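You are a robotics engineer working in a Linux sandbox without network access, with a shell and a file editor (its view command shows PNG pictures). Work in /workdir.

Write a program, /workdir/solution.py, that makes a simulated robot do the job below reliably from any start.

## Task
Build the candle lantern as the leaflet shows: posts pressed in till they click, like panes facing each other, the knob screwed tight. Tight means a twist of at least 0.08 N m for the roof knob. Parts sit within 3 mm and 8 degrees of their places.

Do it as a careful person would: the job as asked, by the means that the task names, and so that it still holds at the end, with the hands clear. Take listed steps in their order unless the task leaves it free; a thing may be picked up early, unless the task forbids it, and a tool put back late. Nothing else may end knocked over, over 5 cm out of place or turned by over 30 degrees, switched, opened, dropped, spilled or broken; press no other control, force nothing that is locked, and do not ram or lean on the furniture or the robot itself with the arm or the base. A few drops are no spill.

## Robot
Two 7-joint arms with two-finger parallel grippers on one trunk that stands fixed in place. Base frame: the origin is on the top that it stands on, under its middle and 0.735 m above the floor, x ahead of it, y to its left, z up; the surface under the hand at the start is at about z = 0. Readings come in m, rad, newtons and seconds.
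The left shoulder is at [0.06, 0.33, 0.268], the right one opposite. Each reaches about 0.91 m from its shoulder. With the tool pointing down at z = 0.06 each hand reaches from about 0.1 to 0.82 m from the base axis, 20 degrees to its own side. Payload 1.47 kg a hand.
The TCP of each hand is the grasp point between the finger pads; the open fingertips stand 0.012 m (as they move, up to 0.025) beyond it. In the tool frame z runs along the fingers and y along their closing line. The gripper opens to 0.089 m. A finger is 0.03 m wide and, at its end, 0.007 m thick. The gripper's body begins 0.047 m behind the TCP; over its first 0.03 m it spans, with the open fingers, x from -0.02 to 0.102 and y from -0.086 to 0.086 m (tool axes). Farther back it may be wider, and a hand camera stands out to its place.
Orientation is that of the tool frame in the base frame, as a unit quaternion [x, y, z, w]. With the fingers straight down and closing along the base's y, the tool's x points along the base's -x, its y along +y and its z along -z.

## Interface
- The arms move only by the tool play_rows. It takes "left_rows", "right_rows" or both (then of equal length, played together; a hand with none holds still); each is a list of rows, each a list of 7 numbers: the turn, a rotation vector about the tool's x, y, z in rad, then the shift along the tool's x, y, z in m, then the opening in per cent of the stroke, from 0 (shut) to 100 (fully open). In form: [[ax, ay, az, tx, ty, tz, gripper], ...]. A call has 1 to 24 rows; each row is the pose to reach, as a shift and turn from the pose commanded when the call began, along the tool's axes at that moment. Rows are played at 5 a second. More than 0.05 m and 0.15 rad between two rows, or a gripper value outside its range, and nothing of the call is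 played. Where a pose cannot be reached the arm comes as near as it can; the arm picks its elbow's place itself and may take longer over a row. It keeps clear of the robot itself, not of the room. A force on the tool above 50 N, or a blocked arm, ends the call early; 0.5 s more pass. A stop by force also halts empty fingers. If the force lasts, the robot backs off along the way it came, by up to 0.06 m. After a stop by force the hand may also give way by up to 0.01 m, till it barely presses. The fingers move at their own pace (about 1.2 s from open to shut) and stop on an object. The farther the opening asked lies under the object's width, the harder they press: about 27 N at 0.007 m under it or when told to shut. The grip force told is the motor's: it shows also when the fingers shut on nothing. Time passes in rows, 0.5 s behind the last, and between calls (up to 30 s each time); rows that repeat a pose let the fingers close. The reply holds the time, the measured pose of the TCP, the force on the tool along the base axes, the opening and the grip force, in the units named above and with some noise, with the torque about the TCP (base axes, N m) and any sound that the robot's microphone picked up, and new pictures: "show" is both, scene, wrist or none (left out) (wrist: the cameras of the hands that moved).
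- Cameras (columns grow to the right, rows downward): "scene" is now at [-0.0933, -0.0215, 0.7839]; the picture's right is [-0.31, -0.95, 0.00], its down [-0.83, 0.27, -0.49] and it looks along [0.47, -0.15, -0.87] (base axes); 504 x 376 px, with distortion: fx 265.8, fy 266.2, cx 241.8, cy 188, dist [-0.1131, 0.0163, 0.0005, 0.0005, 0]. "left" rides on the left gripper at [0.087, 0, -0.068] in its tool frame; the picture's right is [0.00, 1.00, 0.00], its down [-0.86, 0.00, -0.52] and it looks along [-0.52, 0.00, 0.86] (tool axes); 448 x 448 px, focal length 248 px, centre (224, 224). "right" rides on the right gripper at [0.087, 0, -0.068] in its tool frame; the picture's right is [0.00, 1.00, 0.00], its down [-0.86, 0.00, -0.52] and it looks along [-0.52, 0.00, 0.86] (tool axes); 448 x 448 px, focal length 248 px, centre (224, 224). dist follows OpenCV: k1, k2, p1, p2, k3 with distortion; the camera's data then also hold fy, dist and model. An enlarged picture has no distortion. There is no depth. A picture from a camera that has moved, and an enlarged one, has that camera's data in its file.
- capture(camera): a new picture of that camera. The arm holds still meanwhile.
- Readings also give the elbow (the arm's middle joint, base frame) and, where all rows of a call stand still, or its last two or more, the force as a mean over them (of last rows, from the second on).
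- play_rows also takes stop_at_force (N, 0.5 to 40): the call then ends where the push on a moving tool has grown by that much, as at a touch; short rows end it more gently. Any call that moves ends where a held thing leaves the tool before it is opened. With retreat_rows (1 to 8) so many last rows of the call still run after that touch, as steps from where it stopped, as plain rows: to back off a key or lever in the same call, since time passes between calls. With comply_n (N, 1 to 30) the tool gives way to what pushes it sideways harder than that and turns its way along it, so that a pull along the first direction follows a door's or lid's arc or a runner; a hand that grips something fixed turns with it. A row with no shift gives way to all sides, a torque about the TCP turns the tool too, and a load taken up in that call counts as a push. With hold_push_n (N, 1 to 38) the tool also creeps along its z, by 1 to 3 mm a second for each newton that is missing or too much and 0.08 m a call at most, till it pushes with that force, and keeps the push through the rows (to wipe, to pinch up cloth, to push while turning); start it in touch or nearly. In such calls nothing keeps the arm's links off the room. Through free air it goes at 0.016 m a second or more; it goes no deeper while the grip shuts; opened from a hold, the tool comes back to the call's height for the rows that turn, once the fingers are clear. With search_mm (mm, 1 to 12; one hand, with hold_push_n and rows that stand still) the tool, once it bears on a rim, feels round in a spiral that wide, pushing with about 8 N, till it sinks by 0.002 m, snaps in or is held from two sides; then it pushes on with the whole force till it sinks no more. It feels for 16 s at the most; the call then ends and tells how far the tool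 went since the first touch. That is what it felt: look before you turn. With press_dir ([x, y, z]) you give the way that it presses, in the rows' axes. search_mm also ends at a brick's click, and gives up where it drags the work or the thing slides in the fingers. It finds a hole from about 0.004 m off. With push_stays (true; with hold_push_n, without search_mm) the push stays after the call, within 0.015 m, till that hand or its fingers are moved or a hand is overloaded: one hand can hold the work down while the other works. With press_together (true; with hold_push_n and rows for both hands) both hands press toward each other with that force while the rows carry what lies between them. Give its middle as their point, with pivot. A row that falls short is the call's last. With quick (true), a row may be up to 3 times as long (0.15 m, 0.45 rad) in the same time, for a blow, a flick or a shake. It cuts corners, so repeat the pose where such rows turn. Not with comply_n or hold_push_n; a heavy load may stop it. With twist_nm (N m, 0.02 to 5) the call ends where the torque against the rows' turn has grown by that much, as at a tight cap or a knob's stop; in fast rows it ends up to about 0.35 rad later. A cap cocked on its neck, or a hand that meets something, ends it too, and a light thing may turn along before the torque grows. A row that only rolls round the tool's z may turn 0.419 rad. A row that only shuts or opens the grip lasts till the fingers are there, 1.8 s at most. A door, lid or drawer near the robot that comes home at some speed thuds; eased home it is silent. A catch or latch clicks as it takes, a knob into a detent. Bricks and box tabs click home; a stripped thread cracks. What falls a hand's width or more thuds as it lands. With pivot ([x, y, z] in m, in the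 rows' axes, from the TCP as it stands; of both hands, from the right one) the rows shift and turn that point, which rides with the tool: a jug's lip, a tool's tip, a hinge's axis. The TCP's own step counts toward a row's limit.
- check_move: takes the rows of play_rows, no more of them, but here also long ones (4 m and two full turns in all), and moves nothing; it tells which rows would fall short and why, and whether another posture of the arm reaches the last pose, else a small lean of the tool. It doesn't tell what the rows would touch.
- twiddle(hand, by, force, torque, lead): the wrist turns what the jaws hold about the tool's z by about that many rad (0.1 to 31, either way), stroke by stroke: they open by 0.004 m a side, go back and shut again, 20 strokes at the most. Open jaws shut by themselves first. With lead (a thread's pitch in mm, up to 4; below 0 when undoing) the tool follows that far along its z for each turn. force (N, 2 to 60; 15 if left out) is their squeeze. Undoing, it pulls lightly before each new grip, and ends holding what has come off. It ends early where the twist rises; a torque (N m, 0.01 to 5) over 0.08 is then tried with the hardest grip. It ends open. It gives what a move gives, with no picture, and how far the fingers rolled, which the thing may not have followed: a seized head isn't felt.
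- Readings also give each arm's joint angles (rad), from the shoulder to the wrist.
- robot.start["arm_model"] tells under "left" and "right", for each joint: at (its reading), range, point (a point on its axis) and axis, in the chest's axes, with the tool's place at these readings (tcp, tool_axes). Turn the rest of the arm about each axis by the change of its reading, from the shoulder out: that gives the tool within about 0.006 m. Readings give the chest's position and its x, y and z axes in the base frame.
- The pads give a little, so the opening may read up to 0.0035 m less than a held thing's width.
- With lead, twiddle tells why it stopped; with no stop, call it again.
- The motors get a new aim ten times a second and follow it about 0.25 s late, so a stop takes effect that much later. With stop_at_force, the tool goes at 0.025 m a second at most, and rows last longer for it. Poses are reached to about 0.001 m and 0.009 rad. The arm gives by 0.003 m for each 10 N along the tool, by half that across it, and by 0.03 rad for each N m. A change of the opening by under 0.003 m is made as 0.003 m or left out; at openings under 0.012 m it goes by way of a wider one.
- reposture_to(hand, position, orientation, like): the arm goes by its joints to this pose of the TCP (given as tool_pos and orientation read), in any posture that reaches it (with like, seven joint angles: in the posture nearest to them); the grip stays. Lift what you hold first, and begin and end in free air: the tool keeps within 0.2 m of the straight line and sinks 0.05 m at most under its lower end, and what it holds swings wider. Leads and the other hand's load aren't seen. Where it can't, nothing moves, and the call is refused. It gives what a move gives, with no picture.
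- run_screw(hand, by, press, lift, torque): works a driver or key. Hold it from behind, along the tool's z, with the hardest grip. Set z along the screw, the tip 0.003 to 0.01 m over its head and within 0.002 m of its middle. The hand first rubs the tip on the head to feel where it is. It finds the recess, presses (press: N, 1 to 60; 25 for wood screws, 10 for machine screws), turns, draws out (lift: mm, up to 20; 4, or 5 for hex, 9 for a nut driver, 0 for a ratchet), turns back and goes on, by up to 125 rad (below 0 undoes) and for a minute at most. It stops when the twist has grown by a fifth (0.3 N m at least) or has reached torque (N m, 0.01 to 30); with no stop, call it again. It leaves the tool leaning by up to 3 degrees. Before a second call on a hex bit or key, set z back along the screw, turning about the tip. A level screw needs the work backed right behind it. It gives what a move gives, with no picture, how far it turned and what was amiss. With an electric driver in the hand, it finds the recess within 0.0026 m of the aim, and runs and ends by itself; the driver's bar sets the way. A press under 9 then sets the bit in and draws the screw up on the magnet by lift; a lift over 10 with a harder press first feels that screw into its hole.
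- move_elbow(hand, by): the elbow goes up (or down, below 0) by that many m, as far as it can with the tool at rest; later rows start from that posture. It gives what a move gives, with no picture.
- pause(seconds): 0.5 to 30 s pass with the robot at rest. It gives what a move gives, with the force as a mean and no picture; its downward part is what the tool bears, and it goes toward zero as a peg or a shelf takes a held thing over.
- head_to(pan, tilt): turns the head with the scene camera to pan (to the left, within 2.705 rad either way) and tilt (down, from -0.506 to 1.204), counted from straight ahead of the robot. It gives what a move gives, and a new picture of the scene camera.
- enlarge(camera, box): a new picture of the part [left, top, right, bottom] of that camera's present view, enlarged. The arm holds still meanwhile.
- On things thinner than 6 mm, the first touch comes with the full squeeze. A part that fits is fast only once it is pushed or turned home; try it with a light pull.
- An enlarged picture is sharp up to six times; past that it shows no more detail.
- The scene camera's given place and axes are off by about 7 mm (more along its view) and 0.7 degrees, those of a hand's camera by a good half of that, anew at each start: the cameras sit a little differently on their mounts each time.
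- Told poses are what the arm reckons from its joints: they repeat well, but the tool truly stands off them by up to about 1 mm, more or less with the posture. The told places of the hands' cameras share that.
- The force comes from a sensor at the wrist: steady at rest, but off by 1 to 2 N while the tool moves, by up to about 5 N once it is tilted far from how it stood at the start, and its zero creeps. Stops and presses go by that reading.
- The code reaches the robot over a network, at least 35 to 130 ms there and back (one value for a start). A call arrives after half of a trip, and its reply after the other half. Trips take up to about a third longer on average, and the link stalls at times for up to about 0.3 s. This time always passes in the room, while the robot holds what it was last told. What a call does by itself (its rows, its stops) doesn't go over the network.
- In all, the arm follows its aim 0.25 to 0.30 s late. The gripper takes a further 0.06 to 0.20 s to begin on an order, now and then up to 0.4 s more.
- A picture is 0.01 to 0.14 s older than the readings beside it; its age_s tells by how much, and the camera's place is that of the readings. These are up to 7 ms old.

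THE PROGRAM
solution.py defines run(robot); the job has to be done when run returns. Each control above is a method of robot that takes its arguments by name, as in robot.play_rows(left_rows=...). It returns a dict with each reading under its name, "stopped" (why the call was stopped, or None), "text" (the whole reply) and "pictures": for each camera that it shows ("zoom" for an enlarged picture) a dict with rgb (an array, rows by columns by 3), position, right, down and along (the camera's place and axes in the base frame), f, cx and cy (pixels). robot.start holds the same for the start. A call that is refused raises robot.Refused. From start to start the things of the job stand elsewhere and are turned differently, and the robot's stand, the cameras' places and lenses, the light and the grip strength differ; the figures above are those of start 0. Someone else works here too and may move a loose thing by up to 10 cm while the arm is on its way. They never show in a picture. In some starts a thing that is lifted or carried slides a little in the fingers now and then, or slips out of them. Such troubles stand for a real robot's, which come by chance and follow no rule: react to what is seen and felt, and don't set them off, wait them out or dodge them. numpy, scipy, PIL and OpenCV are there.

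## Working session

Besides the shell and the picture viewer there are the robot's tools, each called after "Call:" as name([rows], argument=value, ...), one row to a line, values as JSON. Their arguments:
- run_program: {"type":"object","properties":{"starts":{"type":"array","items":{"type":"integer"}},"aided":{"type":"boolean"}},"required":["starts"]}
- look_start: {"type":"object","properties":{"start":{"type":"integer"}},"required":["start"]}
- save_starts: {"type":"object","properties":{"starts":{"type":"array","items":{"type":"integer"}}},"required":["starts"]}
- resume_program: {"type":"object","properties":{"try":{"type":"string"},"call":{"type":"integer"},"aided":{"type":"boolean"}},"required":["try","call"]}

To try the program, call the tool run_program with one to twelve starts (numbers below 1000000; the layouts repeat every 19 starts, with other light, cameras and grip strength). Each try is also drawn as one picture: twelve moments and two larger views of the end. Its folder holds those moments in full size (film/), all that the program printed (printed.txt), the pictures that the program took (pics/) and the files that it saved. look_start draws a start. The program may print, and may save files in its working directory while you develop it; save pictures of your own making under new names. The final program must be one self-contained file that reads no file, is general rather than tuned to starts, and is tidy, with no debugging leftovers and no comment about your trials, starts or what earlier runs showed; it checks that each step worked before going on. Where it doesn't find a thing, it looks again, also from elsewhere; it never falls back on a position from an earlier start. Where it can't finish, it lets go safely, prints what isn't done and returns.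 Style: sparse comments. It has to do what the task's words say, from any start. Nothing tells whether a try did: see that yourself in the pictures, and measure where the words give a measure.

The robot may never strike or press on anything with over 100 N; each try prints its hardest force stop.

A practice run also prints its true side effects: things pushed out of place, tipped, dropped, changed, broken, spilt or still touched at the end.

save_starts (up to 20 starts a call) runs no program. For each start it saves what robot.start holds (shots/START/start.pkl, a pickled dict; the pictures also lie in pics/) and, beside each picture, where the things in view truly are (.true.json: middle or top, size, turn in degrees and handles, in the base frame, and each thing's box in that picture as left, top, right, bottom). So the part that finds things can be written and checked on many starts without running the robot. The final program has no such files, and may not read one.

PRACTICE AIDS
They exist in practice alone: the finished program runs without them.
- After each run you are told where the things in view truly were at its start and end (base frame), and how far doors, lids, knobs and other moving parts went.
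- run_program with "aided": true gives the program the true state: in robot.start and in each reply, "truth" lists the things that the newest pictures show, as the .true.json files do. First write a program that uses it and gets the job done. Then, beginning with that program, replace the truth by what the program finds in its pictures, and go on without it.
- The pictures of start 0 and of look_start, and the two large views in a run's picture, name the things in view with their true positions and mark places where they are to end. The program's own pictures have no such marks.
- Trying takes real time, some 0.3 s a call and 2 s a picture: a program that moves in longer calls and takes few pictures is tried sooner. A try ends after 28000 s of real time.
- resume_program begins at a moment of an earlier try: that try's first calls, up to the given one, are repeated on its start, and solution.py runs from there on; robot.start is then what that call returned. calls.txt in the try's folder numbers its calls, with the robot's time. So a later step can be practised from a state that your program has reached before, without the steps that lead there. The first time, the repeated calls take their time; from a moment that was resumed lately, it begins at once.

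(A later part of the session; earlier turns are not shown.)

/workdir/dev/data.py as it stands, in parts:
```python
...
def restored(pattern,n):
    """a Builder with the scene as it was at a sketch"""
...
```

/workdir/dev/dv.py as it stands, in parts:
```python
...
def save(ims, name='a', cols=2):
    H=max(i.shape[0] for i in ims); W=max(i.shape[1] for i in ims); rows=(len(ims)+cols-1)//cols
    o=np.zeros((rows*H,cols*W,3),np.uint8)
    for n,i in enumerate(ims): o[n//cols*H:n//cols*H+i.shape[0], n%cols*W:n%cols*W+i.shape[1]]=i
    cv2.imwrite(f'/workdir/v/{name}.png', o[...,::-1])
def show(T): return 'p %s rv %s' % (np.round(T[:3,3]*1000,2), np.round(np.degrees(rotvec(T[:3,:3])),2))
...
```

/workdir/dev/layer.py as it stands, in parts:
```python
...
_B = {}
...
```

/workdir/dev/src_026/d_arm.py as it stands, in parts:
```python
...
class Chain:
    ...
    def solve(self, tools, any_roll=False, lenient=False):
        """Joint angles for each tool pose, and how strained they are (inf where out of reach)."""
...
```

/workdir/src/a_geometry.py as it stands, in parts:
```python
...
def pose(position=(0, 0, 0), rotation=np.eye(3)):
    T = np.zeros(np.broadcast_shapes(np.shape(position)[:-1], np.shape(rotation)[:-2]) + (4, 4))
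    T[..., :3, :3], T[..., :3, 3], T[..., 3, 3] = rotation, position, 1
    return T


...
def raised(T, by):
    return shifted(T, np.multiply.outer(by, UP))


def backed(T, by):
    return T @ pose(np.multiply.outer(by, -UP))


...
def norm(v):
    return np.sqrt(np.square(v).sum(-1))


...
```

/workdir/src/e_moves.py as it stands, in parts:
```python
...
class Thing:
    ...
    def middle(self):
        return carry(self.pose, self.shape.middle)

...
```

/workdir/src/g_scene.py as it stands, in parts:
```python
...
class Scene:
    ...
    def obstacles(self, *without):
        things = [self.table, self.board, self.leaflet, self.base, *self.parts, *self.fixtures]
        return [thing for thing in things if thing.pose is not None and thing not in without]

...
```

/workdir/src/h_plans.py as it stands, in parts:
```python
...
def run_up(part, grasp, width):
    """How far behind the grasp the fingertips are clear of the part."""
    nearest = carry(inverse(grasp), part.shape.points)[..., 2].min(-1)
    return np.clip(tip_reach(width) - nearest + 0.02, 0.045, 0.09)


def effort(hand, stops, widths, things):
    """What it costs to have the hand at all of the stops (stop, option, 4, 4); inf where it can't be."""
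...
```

```bash
cd /workdir && cat src/i_job.py; cat dev/mk.sh dev/final.sh dev/hook_drop.py
```

```text
# ---------------------------------------------------------------- the job

SIDE_STIFFNESS, PUSH_STIFFNESS, TURN_GIVE = 6700, 2200, 0.03
FEELING, DRAWING, TIGHTENING, THREAD_PITCH = 6.5, 5, 0.12, 1 * MM
OVERVIEW_AIMS = ((0.29, 0.18, 0.31, 0.03, 0.8), (0.5, 0.2, 0.62, 0.03, 0.8), (0.4, -0.05, 0.46, 0.12, 0.6))
UNSEEN = Thing("things not yet seen", Shape([block((100, 900), (-380, 380), (0, 135))]), pose())


class Builder:
    def __init__(self, robot):
        self.hands = [Hand(robot, side) for side in ("left", "right")]
        self.scene = Scene(self.hands)
        self.unseen = [UNSEEN]

    # -------- moving

    def go(self, hand, tool):
        for other in self.hands:
            if other is not hand and not other.holding:
                self.park(other)
        hand.parked = False
        travel(hand, tool, self.scene.obstacles(hand.holding) + self.unseen)

    def park(self, hand):
        """Takes the hand aside, from where its camera sees the other hand's work."""
        if not hand.parked:
            side, hand.opening = hand.outward, STROKE
            travel(hand, pose((0.34, side * 0.47, 0.34)) @ spin(z=-side * 1.3) @ spin(y=np.pi - 0.55),
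                   self.scene.obstacles() + self.unseen)
            hand.parked = True

    def picture_from(self, hand, tool, points=None, margin=12 * MM):
        hand.opening = STROKE
        self.go(hand, tool)
        hand.rest()
        return hand.look(points, margin)

    # -------- looking

    def pictures(self, hand, aims, points=None):
        """Pictures for those of the aims, each (eye, target, ahead), that the hand can get to."""
        views = []
        for aim in aims:
            try:
                views.append(self.picture_from(hand, hand.aimed(*aim), points))
            except Trouble as trouble:
                print(f"One view left out: {trouble}.")
                debug('TROUBLE view', trouble)
        return views

    def overview(self, height):
        views = []
        for hand in sorted(self.hands, key=lambda hand: hand.parked):
            side = hand.outward
            own = self.pictures(hand, [((x, side * y, height), (tx, side * ty, 0), compass(side * a))
                                       for x, y, tx, ty, a in OVERVIEW_AIMS])
            if own:
                hand.cast[:] = colour_cast(own)
            views += own
        return views

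    def survey(self):
        """Finds the things, and corrects both cameras' mounts and both arms' reckoning by the base."""
        scene = self.scene
        for hand in self.hands:
            hand.line(raised(hand.tool, 0.36 - hand.tool[2, 3]), 0.04)
        large, views = [scene.board, scene.leaflet, scene.roof, scene.base], []
        for height in (0.45, 0.48, 0.42):
            views += self.overview(height)
            if all([scene.find(thing, views) for thing in large]):
                break
        if scene.board.lost or scene.base.lost:
            raise Trouble("the base on its board was not found")
        seen = {hand: self.calibrate(hand) for hand in sorted(self.hands, key=lambda hand: hand.parked)}
        one, other = seen.values()
        scene.base.pose = scene.settled(scene.base, nudged(one, step_to(one, other) / 2))
        for hand, place in seen.items():
            hand.offset = (scene.base.pose - place)[:3, 3]
        for thing in [*large[:3], *scene.posts, *scene.panes, scene.candle, scene.knob]:
            scene.find(thing, views, hints=[] if thing.lost else [thing.pose])
        scene.note_holders()
        self.unseen = []

    def calibrate(self, hand):
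        """Corrects the mount of the hand's camera; returns the base's pose as that hand sees it."""
        base, views, support = self.scene.base, [], 0
        for extra in (0, 0.6):
            aims = []
            for angle, tilt in ((0.1, 0.55), (1.6, 0.3), (3.1, 0.2), (4.4, 0.55), (3.0, 0.6)):
                ahead = compass(hand.outward * (angle + extra))
                eye = base.middle + (0.285 + extra / 20) * (np.cos(tilt) * UP - np.sin(tilt) * ahead)
                aims.append((eye, base.middle, ahead))
            views += self.pictures(hand, aims, base.points)
            if len(views) >= 4:
                hand.mount[:] = np.eye(4)
                place, support = calibrate(views, hand.mount, base.pose, self.scene.sights(base))
                debug('calibrated', hand.side, show(place), show(hand.mount), round(support, 2))
                if support > 0.42:
                    break
        if support < 0.3:
            raise Trouble(f"the {hand.side} camera does not show the base clearly")
        base.pose = place
        return place

    def inspect(self, part, distance, count, zoom, earlier=()):
        """The earlier views of the part and so many more from other sides."""
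        views = list(earlier)
        for _ in range(count):
            options = [(*vantage(self.scene, hand, part, distance, views), hand) for hand in self.hands]
            cost, tool, hand = min(options, key=lambda option: option[0])
            if tool is None:
                raise Trouble(f"there is no view of the {part.name}")
            views.append(self.picture_from(hand, tool, part.points if zoom else None, 20 * MM))
        return views

    def search(self):
        """Looks over the whole table again for the parts that are not yet fitted."""
        scene = self.scene
        loose = [part for part in scene.parts if part.seat is None]
        for part in loose:
            if part.lost and part.pose is not None:
                part.pose = scene.settled(part, part.pose)
        views = self.overview(0.4)
        for part in loose:
            part.lost = part.lost or not scene.find(part, views, part.around(0.02), hints=[part.pose])
        for part in loose:
            areas = [(WORK_AREA, 0.025), (scene.base.around(0.07), 0.17)]
            areas += [] if part.pose is None else [(part.around(0.1), 0.05)]
            for area, slack in areas if part.lost else ():
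                scene.find(part, views, area, slack, hints=scene.seat_poses(part) if part.lost else [part.pose])

    def locate(self, part):
        """Sets the part's pose by close views, searching ever more widely if it is not where it was."""
        scene = self.scene

        def seats():
            return [T for T in scene.seat_poses(part) if norm((T - part.pose)[:2, 3]) < 0.04]

        def close_by():
            views = []
            for _ in range(3):
                middle, axis = part.middle, part.pose[:3, 2]
                views = self.inspect(part, 0.16 + part.shape.radius, 2, zoom=True, earlier=views[-2:])
                if not scene.find(part, views, part.around(0.025), 0.025, [part.pose, *seats()], least_support=0.3):
                    return False
                if norm(part.middle - middle) < 8 * MM and part.pose[:3, 2] @ axis > 0.95:
                    break
            return True

        def near_by():
            return scene.find(part, self.inspect(part, 0.3, 3, zoom=False), part.around(0.2), 0.025, seats())

        if part.lost or not (close_by() or near_by() and close_by()):
            part.lost = True
            self.search()
            if not part.lost and not close_by():
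                part.lost = True
                part.vacant.append(part.middle)
        if part.lost:
            raise Trouble(f"the {part.name} was not found")

    def confirm(self, hand, part, doubt, least_support):
        """Checks by one picture that the part is where it is thought to be, and takes its pose from that."""
        view, others = hand.look(part.points), self.scene.sights(part)
        place, support = refine([view], part.shape, part.pose, doubt, others)
        moved = norm(carry(place, part.shape.points) - part.points).max()
        debug('   confirm', part.name, 'moved %.1f support %.2f' % (moved / MM, support), show(place))
        sketch('confirm_' + part.name, [view], [(part.shape, place)], others)
        if support < least_support or moved > 6 * MM:
            raise Trouble(f"the {part.name} is not where it was")
        part.pose = place

    def sight_in(self, hand, part, plan):
        """Measures, in the same pictures, how the part sits in the hand and where its seat is."""
        scene, host, guide = self.scene, plan.host, part.kind.guide
        tool, target = hand.tool, host.pose @ plan.place
        part.pose = tool @ hand.held
        foot = part.shape.points[part.shape.points[:, 2] < MM]
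        rim = carry(raised(target, plan.entry), foot)
        views, side_view = [hand.look(np.r_[part.points, rim], 25 * MM)], None
        if part in scene.posts + scene.panes:
            near = carry(part.pose, foot)
            k = norm(near - views[0].camera[:3, 3]).argmin()
            views.append(hand.look(np.array([near[k], rim[k]]), 20 * MM))
            side_view = next(other for other in self.hands if other is not hand).look(part.points - SAG / 2 * UP, SAG)
            side_view.covers += views[0].covers + scene.sights(part)
        hand.held = measure_hold(views, side_view, part.shape, tool, hand.held, hand.width, firm=plan.aim == FIT)
        part.pose = tool @ hand.held
        if host is not scene.table:
            others = scene.sights(host, *(scene.posts if guide is FRAME else []))
            place, support = refine(views, guide, host.pose, (1.2, 1.2, 0.4, 0, 0, 0.7), others)
            debug('   guide', np.round(step_to(host.pose, place) / ([MM] * 3 + [DEG] * 3), 2), 'support %.2f' % support, show(place))
            if support > 0.2:
                scene.move_host(host, place)
        sketch('hand_' + part.name, views + [side_view] * bool(side_view), [(part.shape, part.pose), (guide, host.pose)], [])

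    # -------- handling

    def take(self, part, plan):
        hand = plan.hand
        hand.opening = plan.opening
        self.go(hand, backed(part.pose @ plan.grasp, plan.run_up))
        hand.rest()
        self.confirm(hand, part, (1.5, 1.5, 0.5, 0.5, 0.5, 1), 0.25)
        tool = part.pose @ plan.grasp
        hand.settle(backed(tool, plan.run_up), MM)
        if hand.line(backed(tool, 8 * MM), 5 * MM, stop_at_force=6) or hand.line(tool, 2 * MM, stop_at_force=6):
            if norm(step_to(hand.tool, tool)[:3]) > 3 * MM:
                hand.line(backed(tool, plan.run_up))
                raise Trouble(f"the fingers met something on their way to the {part.name}")
        if part in self.scene.panes and plan.width > PANE_HALF * MM:
            growth = tip_reach(plan.width) - tip_reach(plan.opening)
            if hand.line(backed(tool, -growth - 5 * MM), MM, stop_at_force=3):
                hand.line(backed(hand.tool, growth - MM))
        debug('   at grasp', np.round(step_to(hand.tool, tool) / ([MM] * 3 + [DEG] * 3), 2), hand.load)
        hand.free = hand.load
        hand.grip(max(0, plan.width - plan.squeeze))
        debug('   gripped', hand.width, hand.reading('grasp_force'), hand.load)
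        if not max(plan.width - 3.5 * MM, hand.opening + 1.2 * MM) < hand.width < plan.width + 2.5 * MM:
            hand.grip(plan.opening)
            hand.line(backed(tool, plan.run_up))
            raise Trouble(f"the {part.name} was not between the fingers")
        hand.holding, hand.sounds = part, ""
        hand.held = shifted(inverse(plan.grasp), (inverse(hand.tool) @ tool)[:3, 3] * [1, 0, 1])
        hand.way_back = plan._replace(aim=SET_DOWN, host=self.scene.table, place=part.pose, entry=0.02)

    def hand_over(self, plan, seats):
        """Holds the part up for the other hand to take; returns the plan by which that hand fits it."""
        scene, giver, part = self.scene, plan.hand, plan.hand.holding
        self.lift_clear(giver)
        self.go(giver, plan.place @ inverse(giver.held))
        giver.rest()
        self.sight_in(giver, part, plan)
        scene.giver.shape, scene.giver.pose, scene.giver.lost = gripper(giver.width), giver.tool, False
        try:
            takers = [hand for hand in self.hands if hand is not giver]
            plan = first_plan(scene, part, [next(ways_onward(scene, takers, part, seats))])
            if plan is None:
                raise Trouble(f"the other hand cannot take the {part.name} over")
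            self.take(part, plan)
        finally:
            scene.giver.pose = None
        plan.hand.way_back, giver.holding = plan, None
        self.let_go(giver)
        self.park(giver)
        return plan

    def slide(self, part, plan):
        """Draws a lying pane to the plan's place with the fingertips on top of it."""
        hand, start, end = plan.hand, part.pose @ plan.grasp, plan.place @ plan.grasp
        hand.opening = plan.width
        self.go(hand, backed(start, plan.run_up))
        hand.line(backed(start, 20 * MM))
        if hand.line(backed(start, -12 * MM), 2 * MM, stop_at_force=3):
            hand.play([hand.tool] * 2 + [*between(hand.tool, end, 4 * MM, 0.04)][:20], hold_push_n=DRAWING,
                      press_dir=(-hand.tool[2, :3]).tolist())
            hand.line(end, 4 * MM, hold_push_n=DRAWING, press_dir=(-hand.tool[2, :3]).tolist())
            debug('   slid', np.round(step_to(hand.tool, end) / ([MM] * 3 + [DEG] * 3), 2), hand.load)
            part.pose = plan.place
        hand.line(backed(hand.tool, plan.run_up), 0.012)

    def lift_clear(self, hand):
        part = hand.holding
        heights = LIFT * np.arange(1, 6)
        room = room_for(part.shape, raised(hand.tool @ hand.held, heights), self.scene.obstacles(part))
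        hand.line(raised(hand.tool, heights[np.argmax(room > 8 * MM)] + SAG), 0.01)

    def lower(self, hand, place, entry, sunk, lowest):
        """Feels what the hand holds down into its place; returns whether it came to rest between `sunk` and `lowest`.

        Side loads are given way to. Where it sits on a rim, it is lifted and set a little away from that rim.
        """
        goal = place @ inverse(hand.held)
        hand.line(raised(goal, entry + HOVER))
        hand.line(raised(goal, entry + 9 * MM))
        hand.free = hand.load
        hand.line(raised(goal, entry + 4 * MM))
        last, stuck, hops = np.inf, 0, 0
        for _ in range(90):
            here, push = hand.tool @ hand.held, hand.push
            height = here[2, 3] - place[2, 3]
            debug('     feel', np.round(step_to(place, here) / ([MM] * 3 + [DEG] * 3), 2), push, level=2)
            if norm((here - place)[:2, 3]) > 6 * MM or height < lowest:
                break
            if height < sunk and push[2] > 3.5:
                debug('   lowered', np.round(step_to(place, here) / ([MM] * 3 + [DEG] * 3), 2), push, hand.sounds)
                return True
            stuck, last = stuck + 1 if push[2] > 3.5 and last - height < 0.4 * MM else 0, height
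            centre = carry(inverse(hand.tool), here[:3, 3] + UP * np.clip(entry - height, 0, entry) / 2)
            arm = hand.tool[:3, :3] @ centre
            side, twist = push[:3] * [1, 1, 0], push[3:] - np.cross(arm, push[:3])
            if stuck < 2:
                give = 1 / SIDE_STIFFNESS + TURN_GIVE * arm[2] ** 2
                step = 0.8 * np.r_[give * side * (norm(side) > 0.6), TURN_GIVE * twist * (norm(twist) > 0.07)]
                sliding = push[2] < 1.5 and 20 * MM < height < entry - 8 * MM
                step[2] = -8 * MM if sliding else (push[2] - FEELING) / PUSH_STIFFNESS
                hand.play(between(hand.tool, nudged(hand.tool, step, centre), 4 * MM))
                continue
            away = np.cross(twist, UP) / push[2]
            away = away if norm(away) > 0.014 else side if norm(side) > 0.6 else compass(2.4 * hops)
            debug('   BLOCKED %.1f' % (height / MM), push, away)
            hops, stuck = hops + 1, 0
            if hops > 7:
                break
            hand.play([raised(hand.tool, push[2] / PUSH_STIFFNESS + 2 * MM)])
            hand.line(shifted(goal, (here - place)[:3, 3] + 0.8 * MM * unit(away) + 1.5 * MM * UP))
        hand.line(raised(hand.tool, entry + HOVER + SAG - height), 0.01)
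        return False

    def bring(self, plan):
        """Carries what the hand holds to the plan's place and lowers it in."""
        hand, part, taken = plan.hand, plan.hand.holding, plan.hand.held
        sunk, lowest = (9 * MM, -40 * MM) if plan.host is self.scene.table else (part.kind.sunk, -10 * MM)
        self.lift_clear(hand)
        for _ in range(3):
            above = raised(plan.host.pose @ plan.place, plan.entry + HOVER + SAG) @ inverse(hand.held)
            if part is self.scene.roof:
                above = above @ pose((-0.075, 0, 0))
            self.go(hand, above)
            hand.rest()
            hand.held = taken
            self.sight_in(hand, part, plan)
            doubt = 0 if plan.aim == FIT else max(0, (hand.tool @ (hand.held - taken))[2, 3])
            if self.lower(hand, plan.host.pose @ plan.place, plan.entry + doubt, sunk, lowest):
                return
        raise Trouble(f"the {part.name} does not go in")

    def press(self, hand):
        """Pushes straight down in short steps, taking out any side load, till the click."""
        upright = hand.tool
        for _ in range(24):
            push = hand.push
            debug('     press', push.round(2), np.round(step_to(upright, hand.tool) / ([MM] * 3 + [DEG] * 3), 2), level=2)
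            if "snap" in hand.sounds or "click" in hand.sounds:
                debug('   snapped', push.round(1), hand.sounds)
                return
            if push[2] > 41:
                break
            step = step_to(hand.tool, upright) + np.r_[push[:3] / SIDE_STIFFNESS, push[3:] * TURN_GIVE]
            step[2] = -min(2.2 * MM, (43 - push[2]) / PUSH_STIFFNESS)
            hand.play([nudged(hand.tool, step)])
        self.let_go(hand)
        raise Trouble("the post did not click")

    def screw(self, hand, place):
        """Turns the knob down in bouts, setting the jaws back on its head after each, till it is tight twice over."""
        knob, hand.holding = hand.holding, None
        knob.pose = hand.tool @ hand.held
        height, tight = knob.pose[2, 3] - place[2, 3], 0
        head = carry(place, UP * inverse(hand.held)[2, 3])
        for _ in range(9):
            hand.call("twiddle", hand=hand.side, by=10, force=15, torque=TIGHTENING, lead=THREAD_PITCH / MM)
            debug('   twiddled', hand.tool[:3, 3] - head, [l for l in hand.reply['text'].splitlines() if l.startswith(('fingers', 'strokes', 'stopped', 'heard'))])
            hand.opening = max(hand.width, (2 * KNOB_RADIUS + 8) * MM)
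            tight = tight + 1 if "rose to the torque" in hand.reply["text"] else 0
            if tight == 2:
                return
            height = max(0, height - hand.reply.get("fingers rolled", 0) / (2 * np.pi) * THREAD_PITCH)
            hand.settle(flat(head + height * UP, yaw_of(hand.tool @ spin(y=np.pi))) @ spin(y=np.pi), 0.7 * MM)
        self.let_go(hand)
        raise Trouble(f"the {knob.name} did not come tight")

    def let_go(self, hand):
        """Takes the load off the tool, opens it and draws it back."""
        if hand.holding:
            for _ in range(5):
                push = hand.push
                if push[2] < 2.5 and norm(push[:2]) < 2.5:
                    break
                rise = 0.8 * min(push[2] - 1, 12) / PUSH_STIFFNESS
                hand.play([nudged(hand.tool, np.r_[push[:2] / SIDE_STIFFNESS, rise, push[3:] * TURN_GIVE])])
                debug('     ease', hand.push.round(2), level=2)
            hand.holding.pose, hand.holding = hand.tool @ hand.held, None
        plan = hand.way_back
        hand.grip(min(plan.opening, plan.width + RELEASE))
        hand.line(backed(hand.tool, plan.run_up), 0.012)

    def put_back(self):
        for hand in self.hands:
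            if hand.holding:
                self.bring(hand.way_back)
                self.let_go(hand)

    def attempt(self, part):
        """Finds the part and takes it one step nearer to its seat; notes the seat if it is then seen in it."""
        scene, kind = self.scene, part.kind
        self.put_back()
        self.locate(part)
        part.seat = scene.seat_under(part) if part.fastened else None
        if part.seat is not None:
            return
        begun = scene.seat_under(part, begun=True) if kind.fastening else None
        seats = scene.free_seats(part) if begun is None else [begun]
        plan = choose_plan(scene, self.hands, part, seats)
        debug('  plan', part.name, plan.hand.side, 'cost %.2f' % plan.cost, 'final' if plan.aim == FIT else 'STAGE ' + plan.aim, show(plan.grasp), '->', plan.host.name, show(plan.place))
        if plan.aim == SLIDE:
            self.slide(part, plan)
            return
        part.fastened = not kind.fastening
        self.take(part, plan)
        if plan.aim == HAND_OVER:
            plan = self.hand_over(plan, seats)
        if begun is None or plan.aim != FIT:
            self.bring(plan)
        hand, place = plan.hand, plan.host.pose @ plan.place
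        if plan.aim == FIT and kind.fastening == "press":
            self.press(hand)
        if plan.aim == FIT and kind.fastening == "screw":
            self.screw(hand, place)
        part.fastened |= plan.aim == FIT
        self.let_go(hand)
        part.pose = place
        if plan.aim == FIT:
            self.confirm(hand, part, (1, 1, 1, 0.7, 0.7, 0.7), 0.48)
            part.seat = scene.seat_under(part)

    def build(self):
        self.survey()
        for part in self.scene.parts:
            debug('PART', part.name, _B.update(part=part.name) or '')
            troubles = 0
            for _ in range(12):
                try:
                    self.attempt(part)
                except Trouble as trouble:
                    print(f"Trying again: {trouble}.")
                    debug('TROUBLE', trouble)
                    troubles += 1
                    part.lost |= troubles % 3 == 0
                if part.seat is not None:
                    part.pose = part.host.pose @ part.seat
                    break
            else:
                raise Trouble(f"the {part.name} could not be fitted")

    def withdraw(self):
        """Parks both hands; what could not be put back is lowered till it touches."""
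        for hand in self.hands:
            if hand.holding:
                hand.line(raised(hand.tool, -hand.tool[2, 3]), 5 * MM, stop_at_force=4)
                self.let_go(hand)
            self.park(hand)


def run(robot):
    builder = Builder(robot)
    watch(builder)
    for stage in (builder.build, builder.put_back, builder.withdraw):
        try:
            stage()
        except Trouble as trouble:
            print(f"Stopped: {trouble}.")
    missing = [part.name for part in builder.scene.parts if part.seat is None]
    print(f"Not done: {', '.join(missing)}." if missing else "The lantern is built.")
#!/bin/bash
# dev build: sources + dev layer + optional experiment hooks
cd /workdir; cat src/[a-z]_*.py dev/layer.py "$@" > solution.py; python3 -c "import ast;ast.parse(open('/workdir/solution.py').read())"
#!/bin/bash
# final build: the sources without the logging lines
cd /workdir; cat src/[a-z]_*.py | grep -vE '^\s*(debug|sketch|watch)\(' | python3 -c "
import sys,re,ast
s=sys.stdin.read().rstrip('\n')+'\n'
ast.parse(s)
open('solution.py','w').write(s)
for i,l in enumerate(s.splitlines(),1):
    if len(l)>120: print('long',i,len(l))
    if re.search(r'debug|sketch|watch|_B\b|show\(|versus|truth',l): print('left',i,l)
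names=re.findall(r'[A-Za-z_]\w*',s)
import collections; c=collections.Counter(names)
t=ast.parse(s)
for n in ast.walk(t):
    nm=n.name if isinstance(n,(ast.FunctionDef,ast.ClassDef)) else n.id if isinstance(n,ast.Name) and isinstance(n.ctx,ast.Store) else n.attr if isinstance(n,ast.Attribute) and isinstance(n.ctx,ast.Store) else None
    if nm and c[nm]==1 and nm!='run': print('unused',nm)
print(len(s.splitlines()),'lines')
"

# ---- practice only: lets carried parts fall, to exercise the recoveries
_P = {'candle': 0.35, 'post': 0.0, 'orange pane': 0.6, 'white pane': 0.6, 'roof': 0.6, 'knob': 0.6}
def _hook(b):
    rng = np.random.default_rng(int(abs(b.hands[0].told_lens[0, 3]) * 1e9 + b.hands[0].f * 1e4 + int(b.hands[0].robot.start['pictures']['left']['rgb'].sum())))
    due, done = {}, set()
    take, play, attempt = b.take, Hand.play, b.attempt
    def take2(part, plan):
        take(part, plan)
        if part not in done and plan.aim == FIT:
            done.add(part)
            if rng.random() < _P[part.name]: due[part] = int(rng.integers(3, 17))
    def play2(self, poses, **o):
        part = self.holding
        if part in due:
            n = due[part]
            if n < len(poses):
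                del due[part]; poses = list(poses) + [poses[-1]] * 3; wide = self.width + 6 * MM
                rows = [[*map(float, rotvec(M[:3, :3])), *map(float, M[:3, 3]), percent(self.opening if k < n else wide)] for k, M in enumerate(inverse(self.tool) @ np.array(poses[:n + 3]))]
                self.holding, self.opening = None, wide
                self.call('play_rows', **{self.side + '_rows': rows})
                part.pose, part.lost = self.tool @ self.held, True
                raise Trouble(f"DROP {part.name} {part.middle.round(2)}")
            due[part] -= len(poses)
        return play(self, poses, **o)
    def build():
        b.survey()
        for part in b.scene.parts:
            debug('PART', part.name); troubles = 0; last = None; same = 0
            for k in range(8):
                try: b.attempt(part)
                except Trouble as t:
                    debug('TROUBLE', t); troubles += 1; part.lost |= troubles % 3 == 0
                    same = same + 1 if str(t) == last else 0; last = str(t)
                    if same == 2: break
                if part.seat is not None:
                    part.pose = part.host.pose @ part.seat; break
            if troubles: print(f"{part.name}:{k + 1}{'' if part.seat is not None else ' FAILED'}", end='; ')
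            if part.seat is None and part in b.scene.posts + [b.scene.roof]: raise Trouble('gave up')
    locate = b.locate
    def locate2(part):
        try: locate(part)
        finally: debug('  LOC', part.name, 'lost' if part.lost else '', part.middle.round(3), 'tilt %d' % np.degrees(tilt_of(part.pose)), versus(part))
    b.take, Hand.play, b.build, b.locate = take2, play2, build, locate2
_B['hook'] = _hook
```

```bash
cd /workdir && cat dev/b1.py dev/t44.py dev/t42.py dev/t40.py; cat dev/data.py; cat dev/bench.py
```

```text
import sys
from bench import *
from multiprocessing import Pool
import dv; dv._B['level']=0
def one(c):
    b,part,V=setup(c); sc=b.scene; t=time.time()
    part.rested=part.before
    b.overview=lambda h:V
    b.search()
    e=norm(part.middle-c['true'])*1000; tl=np.degrees(tilt_of(part.pose)); dt=abs(tl-c['tilt'])
    if 'orange' in part.name: dt=min(dt,abs(180-tl-c['tilt']))
    return c['run'][9:],c['after'],c['name'],part.lost,round(e),round(tl),c['tilt'],round(dt),round(time.time()-t),c['true'].round(3)
if __name__=='__main__':
    C=pickle.load(open('cases.pkl','rb'))
    if len(sys.argv)>1: C=[c for c in C if any(a in c['name'] or a==c['run'][9:]+c['after'] for a in sys.argv[1:])]
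    with Pool(2) as p: R=p.map(one,C,1)
    bad=[r for r in R if r[3] or r[4]>8 or r[7]>15]
    for r in bad: print(*r)
    print(len(R)-len(bad),'of',len(R),'mean s',np.mean([r[8] for r in R]).round())
from data import *
import dv,sys; dv._B['level']=0
from multiprocessing import Pool
def one(a):
    r,k,name=a; b,V,d=restored(f'{r}/{k}',int(r.split('start')[1])); sc=b.scene; t=time.time()
    part=min((p for p in sc.parts if p.name==name and p.seat is None),key=lambda p:norm((p.pose-d['poses'][0])[:3,3])); seats=sc.free_seats(part); out=[r,k,name,part.middle.round(3)]
    for _ in range(4):
        try: plan=choose_plan(sc,b.hands,part,seats)
        except Trouble as e: out.append('NONE'); break
        pick=part.pose@plan.grasp; part.pose=plan.host.pose@plan.place
        out+=['>',plan.aim,plan.hand.side,'%.1f'%plan.cost,'lean %d'%(180-np.degrees(tilt_of(pick))),part.middle.round(3),'tilt %d'%np.degrees(tilt_of(part.pose))]
        if plan.aim in (FIT,HAND_OVER): break
    return ' '.join(map(str,out+[round(time.time()-t),'s']))
L=[('028_start201','k033','white pane'),('028_start202','k040','white pane'),('028_start204','k029','orange pane'),('028_start200','k046','orange pane'),('028_start208','k029','orange pane'),('028_start209','k028','orange pane'),('028_start204','k047','knob'),('028_start204','k050','knob'),('028_start201','k046','knob'),('028_start208','k068','knob')]
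if __name__=='__main__':
    if len(sys.argv)>1: L=[tuple(a.split(',')) for a in sys.argv[1:]]
    with Pool(2) as p: print('\n'.join(p.map(one,L,1)))
import sys
from t40 import *
rng=np.random.default_rng(int(sys.argv[1])); res={}
def full(b,part):
    sc=b.scene; seats=sc.free_seats(part); story=[]
    for _ in range(3):
        plan=choose_plan(sc,b.hands,part,seats); story.append(plan.aim)
        part.pose=plan.host.pose@plan.place
        if plan.aim==FIT: return story
        if plan.aim==HAND_OVER:
            sc.giver.pose=plan.place@plan.grasp
            p=first_plan(sc,part,[next(ways_onward(sc,[h for h in b.hands if h is not plan.hand],part,seats))]); sc.giver.pose=None
            return story+['fit' if p else 'NO TAKER']
    return story+['LOOP']
t=time.time()
for i in range(int(sys.argv[2])):
    k=rng.integers(4); b=stage(int(rng.choice([0,1,7,8,11,13,15,17,18])),k,int(rng.choice([1,3,1,3,0,2]))); sc=b.scene; part=sc.panes[k]; home=part.middle.copy()
    while True:
        c=home+(sc.base.middle-home)*rng.random()**2+rng.normal(size=3)*0.07
        part.pose=lying(sc,part,c[0],c[1],rng.random()*6.28)
        if room_for(part.shape,part.pose[None],sc.obstacles(part,sc.table,sc.board))[0]>0: break
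    where=(part.middle.round(3),part.pose[:2,2].round(2))
    try: s=' > '.join(full(b,part))
    except Trouble as e: s='NONE'
    res.setdefault(s,[]).append(where)
print({k:len(v) for k,v in res.items()},round(time.time()-t))
for k,v in res.items():
    if 'NO' in k or 'LOOP' in k: print(k,[tuple(map(float,w[0][:2])) for w in v][:14])
from data import *
def stage(n=13, panes=1, first=3):
    b=surveyed(n); sc=b.scene; b.unseen=[]
    def put(p,seat): p.seat=seat; p.fastened=True; p.pose=p.host.pose@seat
    put(sc.candle,CANDLE_KIND.seats[0])
    for p,s in zip(sc.posts,POST_SEATS): put(p,s)
    for p,k in zip(sc.panes[:panes],(first,first+2,first+1)): put(p,PANE_SEATS[k%4])
    return b
def lying(sc,part,x,y,yaw,face=1):
    A=flat((0,0,0),yaw)@spin(x=face*QUARTER); return sc.settled(part,shifted(A,np.array([x,y,0])-carry(A,part.shape.middle)))
if __name__=='__main__':
    b=stage(); sc=b.scene; part=sc.panes[1]
    sc.leaflet.pose=flat((0.815,0.272,0),yaw_of(sc.leaflet.pose))
    part.pose=lying(sc,part,0.61,0.15,0,-1); print(show(part.pose),part.pose[:3,2])
    seats=sc.free_seats(part); plan=choose_plan(sc,b.hands,part,seats)
    print(plan.aim,plan.hand.side,show(plan.grasp),show(plan.place))
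    part.pose=plan.place; sc.fixtures.append(Thing('hand',gripper(plan.width),plan.place@plan.grasp))
    print('second',first_plan(sc,part,[next(ways_onward(sc,[b.hands[1]],part,seats))]))
    print('picks'); why(b,part,part.pose@PANE_KIND.upright.tools,[0.003,0.023])
    drops=(sc.base.pose@seats[:,None]@PANE_KIND.upright.tools[None]).reshape(-1,4,4)
    print('drops'); why(b,part,drops,[0.003,0.015])
    print('above'); why(b,part,raised(drops,0.14),[0.003,0.015])
    sc.fixtures.pop()
    p=first_plan(sc,part,[next(ways_onward(sc,[b.hands[1]],part,seats))]); print('without the giver',p and p.cost)
from dv import *
RUNS={13:'011_start13',**{n:'012_start%d'%n for n in (0,7,8,11,15,18,1,17)}}
def truth(n):
    out={}
    for cam in ('scene','left','right'):
        for t in __import__('json').load(open(f'/workdir/shots/{n%19}/pics/000_{cam}.true.json'))['things']: out[(t['name'],tuple(np.round(t['centre'],2)))]=t
    return list(out.values())
def views(n,kind,M):
    return [load(f'{RUNS[n]}/{h}_{kind}{k}',M[h],h) for h in M for k in range(3 if kind=='s' else 5)]
def calibrate0(V,B,M):
    for sg,r in (([.004]*3+[.01]+[.005]*3+[.008]*3,4),([.001]*3+[.003]+[.001]*3+[.002]*3,3)):
        x,s=fit_edges(V,BASE,lambda x,v:(nudged(B,np.r_[x[:3],0,0,x[3]]),v.camera@pose(x[4:7],turn(x[7:]))),sg,rounds=r)
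        B=nudged(B,np.r_[x[:3],0,0,x[3]]); M[:]=M@pose(x[4:7],turn(x[7:]))
    return B,s
if __name__=='__main__':
    cal={}
    for n in RUNS:
        M={h:np.eye(4) for h in ('left','right')}
        for h in M:
            t=time.time(); B,s=calibrate0(views(n,'c',{h:M[h]}),flat([0.46+0.05*(n==0)+0.003,-0.034,0.009]),M[h]); print(n,h,show(B),show(M[h]),round(s,2),round(time.time()-t,1))
        cal[n]=M
    pickle.dump(cal,open('cal.pkl','wb'))
    save([v.rgb for v in views(13,'s',M)+views(17,'s',M)],cols=4)
SHEET=[(x,y+dy,z+dz) for x in (-210,210) for y,z in ((-96.5,5),(51,264)) for dy,dz in ((0,0),(1.8,-0.9))]
def world(n):
    out=[]
    for t in truth(n):
        nm=t['name']; c=np.array(t['centre']); yaw=np.radians(t['yaw'])
        sh={'red candle':CANDLE,'orange lantern pane':ORANGE_PANE,'white lantern pane':WHITE_PANE,'lantern roof':ROOF,'lantern post':POST,'roof knob':KNOB,'lantern base':BASE}.get(nm)
        if sh is None: continue
        out.append((nm,sh,flat(c-[0,0,t['size'][2]/2],yaw),t['tilt']))
    return out
def balanced(n,M):
    S,C=[],[]
    for h in M:
        s=views(n,'s',{h:M[h]}); c=views(n,'c',{h:M[h]}); cast=colour_cast(s)
        for v in s+c: v.cast=cast
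        S+=s; C+=c
    return S,C
def classes(v,others=()):
    cols=dict(green=(0,90,0),yellow=(255,220,0),red=(255,0,0),brown=(255,0,255),white=(120,200,255))
    im=sum(v.colours[k][...,None]*np.array(c) for k,c in cols.items())
    return (np.clip(im,0,255)*(0.35+0.65*v.uncovered(others))[...,None]).astype(np.uint8)

class FakeRobot:
    class Refused(Exception): pass
    def __init__(s,n): s.start=pickle.load(open(f'/workdir/shots/{n%19}/start.pkl','rb'))
def surveyed(n):
    f=f'/workdir/dev/sv{n}.pkl'; b=Builder(FakeRobot(n)); sc=b.scene
    L=[sc.board,sc.leaflet,sc.roof,sc.base,*sc.posts,*sc.panes,sc.candle,sc.knob]
    if not os.path.exists(f):
        S,C=balanced(n,pickle.load(open('/workdir/dev/cal2.pkl','rb'))[n])
        for t in L: sc.find(t,S)
        pickle.dump([t.pose for t in L],open(f,'wb'))
    for t,p in zip(L,pickle.load(open(f,'rb'))): t.pose,t.lost=p,p is None
    sc.note_holders(); return b
def restored(pattern,n):
    """a Builder with the scene as it was at a sketch"""
    V,d=kload(pattern); b=Builder(FakeRobot(n)); sc=b.scene
    first=kload(pattern.split('/')[0]+'/k001')[1]
    L=[sc.board,sc.leaflet,sc.base,*sc.parts]
    for t,(p,lost,seat) in zip(L,first['scene']): t.pose,t.lost=p,lost
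    sc.note_holders()
    for t,(p,lost,seat) in zip(L,d['scene']):
        t.pose,t.lost=p,lost
        if t in sc.parts: t.seat=seat; t.fastened|=seat is not None
    for h,r in zip(b.hands,d['hands']): h.reply=r
    b.unseen=[]
    return b,V,d
def why(b,part,tools,widths,top=4):
  sc=b.scene
  for h in b.hands:
    j,s=h.chain.solve(tools); r=room_for_arm(h,tools,j,widths,sc.obstacles(part)); o=np.argsort(-np.where(np.isfinite(s),r,-1))[:top]
    print(h.side,'reachable',np.isfinite(s).sum(),'of',len(s),'best room',(r[o]*1000).round(1),'strain',s[o].round(2),'tool z',tools[o[0],:3,2].round(2),'x',tools[o[0],:3,0].round(2))
    for th in sc.obstacles(part):
        r=room_for_arm(h,tools[o],j[o],widths,[th])
        if r.min()<0.004: print('     ',th.name,(r*1000).round(1))
"""search cases from runs with drops"""
from data import *
import json,re
from PIL import Image
def cams(run_):
    cal={}
    for f in sorted(glob.glob(f'/workdir/runs/{run_}/k*.pkl')):
        d=pickle.load(open(f,'rb'))
        for v in d['views']:
            for side,h in zip(('left','right'),d['hands']):
                if norm(toolpose(h,side)[:3,3]-v['tool'][:3,3])<6e-3: cal.setdefault(side,(v['mount'],v['cast'],v['tool'][:3,3]-toolpose(h,side)[:3,3],inverse(v['told'])@v['tool']))
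        if len(cal)==2: break
    return cal
def pic(f,cal):
    j=json.load(open(f[:-4]+'.json')); m,c,o,lens=cal[f[:-4].split('_')[-1]]
    j=dict(j,rgb=np.array(Image.open(f).convert('RGB'))); j['position']=np.array(j['position'])+o
    v=View(j,m,c); v.covers=[(gripper(STROKE),v.told@lens)]; return v
def cases(run_):
    R=f'/workdir/runs/{run_}'; L=open(R+'/log.txt',errors='ignore').read().splitlines(); cal=cams(run_)
    times=[float(l.split()[1]) for l in open(R+'/calls.txt') if l.split()[-1]=='capture']
    P=sorted([f for f in glob.glob(R+'/pics/*.png') if 'zoom' not in f and '/000_' not in f],key=lambda f:int(os.path.basename(f).split('_')[0]))
    k=None; ev=None
    for l in L:
        m=re.search(r'sketch (k\d+)',l)
        if m: k=m.group(1)
        if 'TROUBLE DROP' in l or 'slipped out' in l: ev=dict(run=run_,k=k,t=float(l.split()[0]),cal=cal,at=[float(x) for x in re.findall(r'-?\d\.\d*',l)])
        m=re.search(r'LOC ([a-z ]+?) +(lost )?\[(.*?)\] tilt \d+ TRUE off \[(.*?)\] tilt (\d+)',l)
        if m and ev:
            i=np.searchsorted(times,ev['t']); ev.update(name=m.group(1),true=np.array(m.group(3).split(),float)-np.array(m.group(4).split(),float)/1000,tilt=int(m.group(5)),pics=P[i:i+6],after=k)
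            yield ev; ev=None
def setup(c):
    b,V,d=restored(c['run']+'/'+c['k'],int(c['run'].split('start')[1])); sc=b.scene
    part=min((p for p in sc.parts if p.name==c['name'] and p.seat is None and p.pose is not None),key=lambda p:norm((p.pose-d['poses'][0])[:3,3]))
    part.before=part.pose
    if c['at']: part.pose=shifted(part.pose,np.array(c['at'])-part.middle)
    part.lost=True
    for h in b.hands: h.mount[:],h.cast[:],h.offset=c['cal'][h.side][:3]
    return b,part,[pic(f,c['cal']) for f in c['pics']]
if __name__=='__main__':
    import sys
    C=[c for r in sorted(glob.glob('/workdir/runs/0*')) if os.path.basename(r)[:3] in sys.argv[1:] for c in cases(os.path.basename(r))]
    pickle.dump(C,open('cases.pkl','wb')); print(len(C))
```

```bash
cd /workdir && cat dev/layer.py dev/dv.py dev/lg2.sh dev/ed.py
```

```text
# ---- DEV LAYER
import pickle as _pickle, time as _time
np.set_printoptions(precision=3, suppress=True, linewidth=200)
_B = {}
def watch(builder): _B['b'] = builder; _B['n'] = 0; _B['log'] = open('log.txt', 'w'); _B['t0'] = _time.time(); _B['hook'](builder) if 'hook' in _B else None
def _now(): return max(float(h.reply['time']) for h in _B['b'].hands) if 'b' in _B else 0
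def show(T): return 'p %s rv %s' % (np.round(T[:3, 3] * 1000, 1), np.round(np.degrees(rotvec(T[:3, :3])), 1))
def debug(*a, level=1):
    if a[0] is None: return
    if 'log' in _B: print('%4d %4d' % (_now(), _time.time() - _B['t0']), *a, file=_B['log'], flush=True)
    elif level <= _B.get('level', 1): print(*a)
_NAMES = {'candle': 'red candle', 'orange pane': 'orange lantern pane', 'white pane': 'white lantern pane', 'roof': 'lantern roof', 'post': 'lantern post', 'knob': 'roof knob', 'base': 'lantern base'}
def versus(thing):
    if 'b' not in _B: return ''
    r = max((h.reply for h in _B['b'].hands), key=lambda r: r['time']); T = r.get('truth') or []
    T = T['things'] if isinstance(T, dict) else T
    c = [t for t in T if t['name'] == _NAMES.get(thing.name)]
    if not c: return ''
    t = min(c, key=lambda t: norm(np.array(t['centre']) - thing.middle))
    return 'TRUE off %s tilt %s' % (np.round((thing.middle - t['centre']) * 1000, 1), t['tilt'])
def sketch(tag, views, items, others):
    if 'b' not in _B or len(views) > 4: return
    ims = []
    for v in views:
        im = (255 * (v.rgb / 255.) ** 0.7).astype(np.uint8).copy()
        for (shape, T), col in zip(items, ((0, 255, 255), (255, 0, 255))):
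            if T is None: continue
            for u in v.project(carry(T, shape.at[visible_edges(v, shape, T, v.camera, list(others) + [i for i in items if i[0] is not shape and i[1] is not None])])):
                cv2.circle(im, tuple(np.round(u * 8).astype(int)), 6, col, -1, cv2.LINE_AA, 3)
        ims.append(im)
    _B['n'] += 1; name = 'k%03d_%s' % (_B['n'], tag.replace(' ', '_'))
    cv2.imwrite(name + '.jpg', np.hstack(ims)[..., ::-1])
    sc = _B['b'].scene
    _pickle.dump(dict(views=[dict(rgb=v.rgb, told=v.told, mount=v.mount.copy(), cast=v.cast.copy(), f=v.f, centre=v.centre, tool=v.covers[0][1], covers=len(v.covers), width=[h.width for h in _B['b'].hands if h.mount is v.mount][0]) for v in views],
                      poses=[T for _, T in items], scene=[(t.pose, t.lost, getattr(t, 'seat', None)) for t in [sc.board, sc.leaflet, sc.base, *sc.parts]],
                      hands=[{k: x for k, x in h.reply.items() if k != 'pictures'} for h in _B['b'].hands]), open(name + '.pkl', 'wb'))
    debug('      sketch', name)
"""dev helpers: load the sources and pictures, draw overlays"""
import glob, pickle, os, time
exec(''.join(open(f).read() for f in sorted(glob.glob('/workdir/src/[a-z]_*.py'))+['/workdir/dev/layer.py']))
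np.set_printoptions(precision=4, suppress=True, linewidth=170)
def toolpose(r,h): return pose(r[h+'_tool_pos'], Rotation.from_quat(r[h+'_orientation']).as_matrix())
def load(f, mount=None, h='right'):
    P, r = pickle.load(open('/workdir/runs/'+f+'.pkl' if not f.startswith('/') else f,'rb'))
    g = None
    v = View(P, np.eye(4) if mount is None else mount, np.zeros(3), [(gripper(r[h+'_width']),toolpose(r,h))] if h!='scene' else []); v.r=r
    return v
def overlay(v, items, others=(), k=2, gamma=0.65, col=(0,255,255)):
    im = cv2.resize((255*(v.rgb/255.)**gamma).astype(np.uint8), None, fx=k, fy=k, interpolation=cv2.INTER_CUBIC).copy()
    for shape,T in items:
        idx = visible_edges(v, shape, T, v.camera, others)
        for u in v.project(carry(T, shape.at[idx])):
            cv2.circle(im, tuple(np.round(((u+.5)*k-.5)*8).astype(int)), 8, col, -1, cv2.LINE_AA, 3)
    return im
def save(ims, name='a', cols=2):
    H=max(i.shape[0] for i in ims); W=max(i.shape[1] for i in ims); rows=(len(ims)+cols-1)//cols
    o=np.zeros((rows*H,cols*W,3),np.uint8)
    for n,i in enumerate(ims): o[n//cols*H:n//cols*H+i.shape[0], n%cols*W:n%cols*W+i.shape[1]]=i
    cv2.imwrite(f'/workdir/v/{name}.png', o[...,::-1])
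def show(T): return 'p %s rv %s' % (np.round(T[:3,3]*1000,2), np.round(np.degrees(rotvec(T[:3,:3])),2))
def kload(pattern):
    f=sorted(glob.glob('/workdir/runs/'+pattern+'*.pkl'))[0]; d=pickle.load(open(f,'rb')); V=[]
    for v in d['views']:
        T=v['told']; V.append(View(dict(rgb=v['rgb'],position=T[:3,3],right=T[:3,0],down=T[:3,1],along=T[:3,2],f=v['f'],cx=v['centre'][0]+.5,cy=v['centre'][1]+.5),v['mount'],v['cast'],[(gripper(v['width']),v['tool'])]))
    return V,d
#!/bin/bash
# the story of each part that had a trouble
for r in "$@"; do echo "=== $r"; python3 - $r <<'P'
import sys,re,os
L=open(f'/workdir/runs/{sys.argv[1]}/log.txt',errors='ignore').read().splitlines()
parts=[]; k=''
for l in L:
    l=re.sub(r'\s+',' ',l).strip(); w=l.split(' ',2)
    if len(w)<3: continue
    t=w[2]
    if t.startswith('sketch'): k=t.split()[1][:4]
    if t.startswith('PART'): parts.append([t[5:]])
    elif not parts: continue
    elif t.startswith('LOC'): parts[-1].append(k+re.sub(r'^LOC [a-z ]*?(lost )?\[',r' \1[',t).replace('TRUE off','e').replace('[ ','[').replace(' ]',']'))
    elif t.startswith('TROUBLE'): parts[-1].append('!'+re.sub(r'(the )?(orange |white )?(pane|knob|post|roof|candle) ?','',t[8:])[:60])
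    elif t.startswith('plan '): parts[-1].append(('L' if ' left ' in t else 'R')+(' stage' if 'STAGE' in t else ' fit'))
for p in parts:
    n=sum(x.startswith('!') for x in p)
    if n>1 or sum('stage' in x for x in p)>2 or n and os.environ.get('ALL'):
        out=[]; seen=0
        for x in p:
            out.append(x)
            if x.startswith('!') and out.count(x)==2 and not os.environ.get('ALL'): out.append('...'); break
        print(' | '.join(out)[:int(os.environ.get('W',620))])
P
done
def sub(f,a,b,n=1):
    f='/workdir/src/'+f; s=open(f).read(); assert s.count(a)>=1,(f,a); open(f,'w').write(s.replace(a,b) if n==0 else s.replace(a,b,n))
def span(f,a,b,new):
    f='/workdir/src/'+f; s=open(f).read(); i=s.index(a); j=s.index(b,i) if b else len(s); open(f,'w').write(s[:i]+new+s[j:])
```

```bash
cd /workdir/dev && export OMP_NUM_THREADS=1 && time python3 t44.py
```

```text
028_start201 k033 white pane [0.734 0.079 0.021] > slide left 5.2 lean 11 [0.713 0.1   0.011] tilt 90 > hand over left 6.4 lean 0 [0.42  0.005 0.285] tilt 45 3 s
028_start202 k040 white pane [ 0.838 -0.143  0.009] > slide right 6.5 lean 37 [ 0.699 -0.201  0.011] tilt 89 > hand over right 5.9 lean 0 [ 0.42  -0.005  0.285] tilt 45 1 s
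028_start204 k029 orange pane [0.666 0.048 0.057] > fit right 4.6 lean 15 [ 0.461 -0.072  0.079] tilt 0 1 s
028_start200 k046 orange pane [0.663 0.049 0.057] > fit right 0.4 lean 15 [ 0.46  -0.073  0.079] tilt 0 1 s
028_start208 k029 orange pane [ 0.829 -0.053  0.011] NONE 12 s
028_start209 k028 orange pane [ 0.772 -0.018  0.02 ] > slide right 7.2 lean 25 [ 0.744 -0.029  0.011] tilt 90 > slide right 10.3 lean 22 [ 0.714 -0.029  0.011] tilt 89 > hand over right 7.0 lean 0 [ 0.42  -0.005  0.285] tilt 45 11 s
028_start204 k047 knob [0.345 0.172 0.016] > set down left 8.9 lean 36 [ 0.465 -0.275  0.015] tilt 95 > set down right 5.7 lean 34 [0.415 0.225 0.016] tilt 0 > fit left 0.5 lean 0 [ 0.461 -0.029  0.187] tilt 0 9 s
028_start204 k050 knob [ 0.191 -0.05   0.025] > set down left 8.7 lean 37 [ 0.465 -0.275  0.015] tilt 95 > set down right 5.0 lean 34 [0.415 0.225 0.016] tilt 0 > fit left 0.5 lean 0 [ 0.461 -0.029  0.187] tilt 0 8 s
028_start201 k046 knob [0.438 0.207 0.015] > set down right 4.6 lean 14 [ 0.465 -0.275  0.015] tilt 95 > set down right 5.5 lean 34 [ 0.59  -0.025  0.024] tilt 0 > fit right 0.9 lean 0 [ 0.461 -0.031  0.187] tilt 0 35 s
028_start208 k068 knob [ 0.336 -0.108  0.023] > set down left 4.3 lean 8 [ 0.29  -0.075  0.022] tilt 72 > set down left 4.2 lean 27 [ 0.465 -0.275  0.016] tilt 0 > fit right 0.5 lean 0 [ 0.459 -0.03   0.187] tilt 0 80 s
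real	1m44.487s
user	2m38.560s
sys	0m1.716s
```

```bash
cd /workdir/dev && export OMP_NUM_THREADS=1 && cat > t45.py <<'E'
from data import *
import dv; dv._B['level']=0
b,V,d=restored('028_start208/k029',208); sc=b.scene
part=min((p for p in sc.parts if p.name=='orange pane' and p.seat is None),key=lambda p:norm((p.pose-d['poses'][0])[:3,3]))
print(show(part.pose),part.middle)
for t in sc.obstacles(part): 
    if norm(t.middle[:2]-part.middle[:2])<0.35: print(t.name,t.middle.round(3))
picks=part.pose@PANE_TOUCHES.tools
picks=picks[picks[:,2,2]<-0.2]
for h in b.hands:
    back=run_up(part,PANE_TOUCHES.tools[:1],0.01)[0]
    c=effort(h,np.array([picks,backed(picks,back/2),backed(picks,back),raised(picks,0.05)]),[0.01,0.03],sc.obstacles(part))
    print(h.side,np.isfinite(c).sum(), [(picks[k,:3,2].round(2),picks[k,:3,0].round(2)) for k in np.argsort(c)[:min(8,np.isfinite(c).sum())]])
    j,s=h.chain.solve(picks); print(np.isfinite(s).sum())
save([v.rgb for v in V],cols=2)
E
python3 t45.py
```

```text
p [877.83 -56.88   2.25] rv [ 58.82 -65.53 -76.73] [ 0.8293 -0.0527  0.0109]
table [ 0.5   0.   -0.15]
leaflet [0.791 0.272 0.132]
post [0.502 0.012 0.077]
post [ 0.502 -0.072  0.077]
white pane [0.619 0.038 0.059]
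white pane [ 0.734 -0.092  0.059]
holder [ 0.62  -0.091  0.018]
holder [0.735 0.04  0.018]
holder [0.619 0.04  0.018]
holder [ 0.74  -0.097  0.018]
left 1 [(array([ 0.46, -0.41, -0.79]), array([ 0.69, -0.39,  0.61]))]
4
right 2 [(array([ 0.58, -0.07, -0.81]), array([ 0.81, -0.06,  0.58])), (array([ 0.58, -0.07, -0.81]), array([-0.81,  0.06, -0.58]))]
18
```

View /workdir/v/a.png

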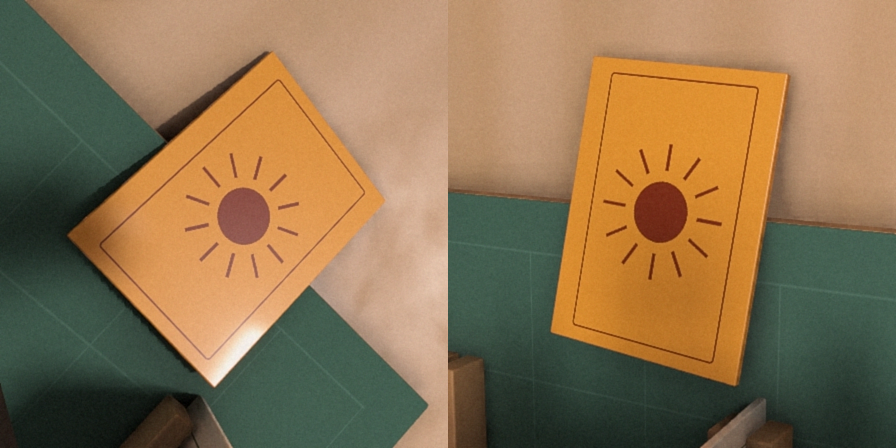

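```bash
cd /workdir/dev && export OMP_NUM_THREADS=1 && time python3 b1.py
```

```text
200 k084 knob False 2 72 96 24 26 [ 0.283 -0.213  0.014]
204 k047 knob False 4 3 180 177 21 [0.345 0.172 0.016]
41 of 43 mean s 19.0
real	6m53.294s
user	13m19.671s
sys	0m5.761s
```

```bash
cd /workdir && dev/mk.sh dev/hook_drop.py
```

```text
(no output)
```

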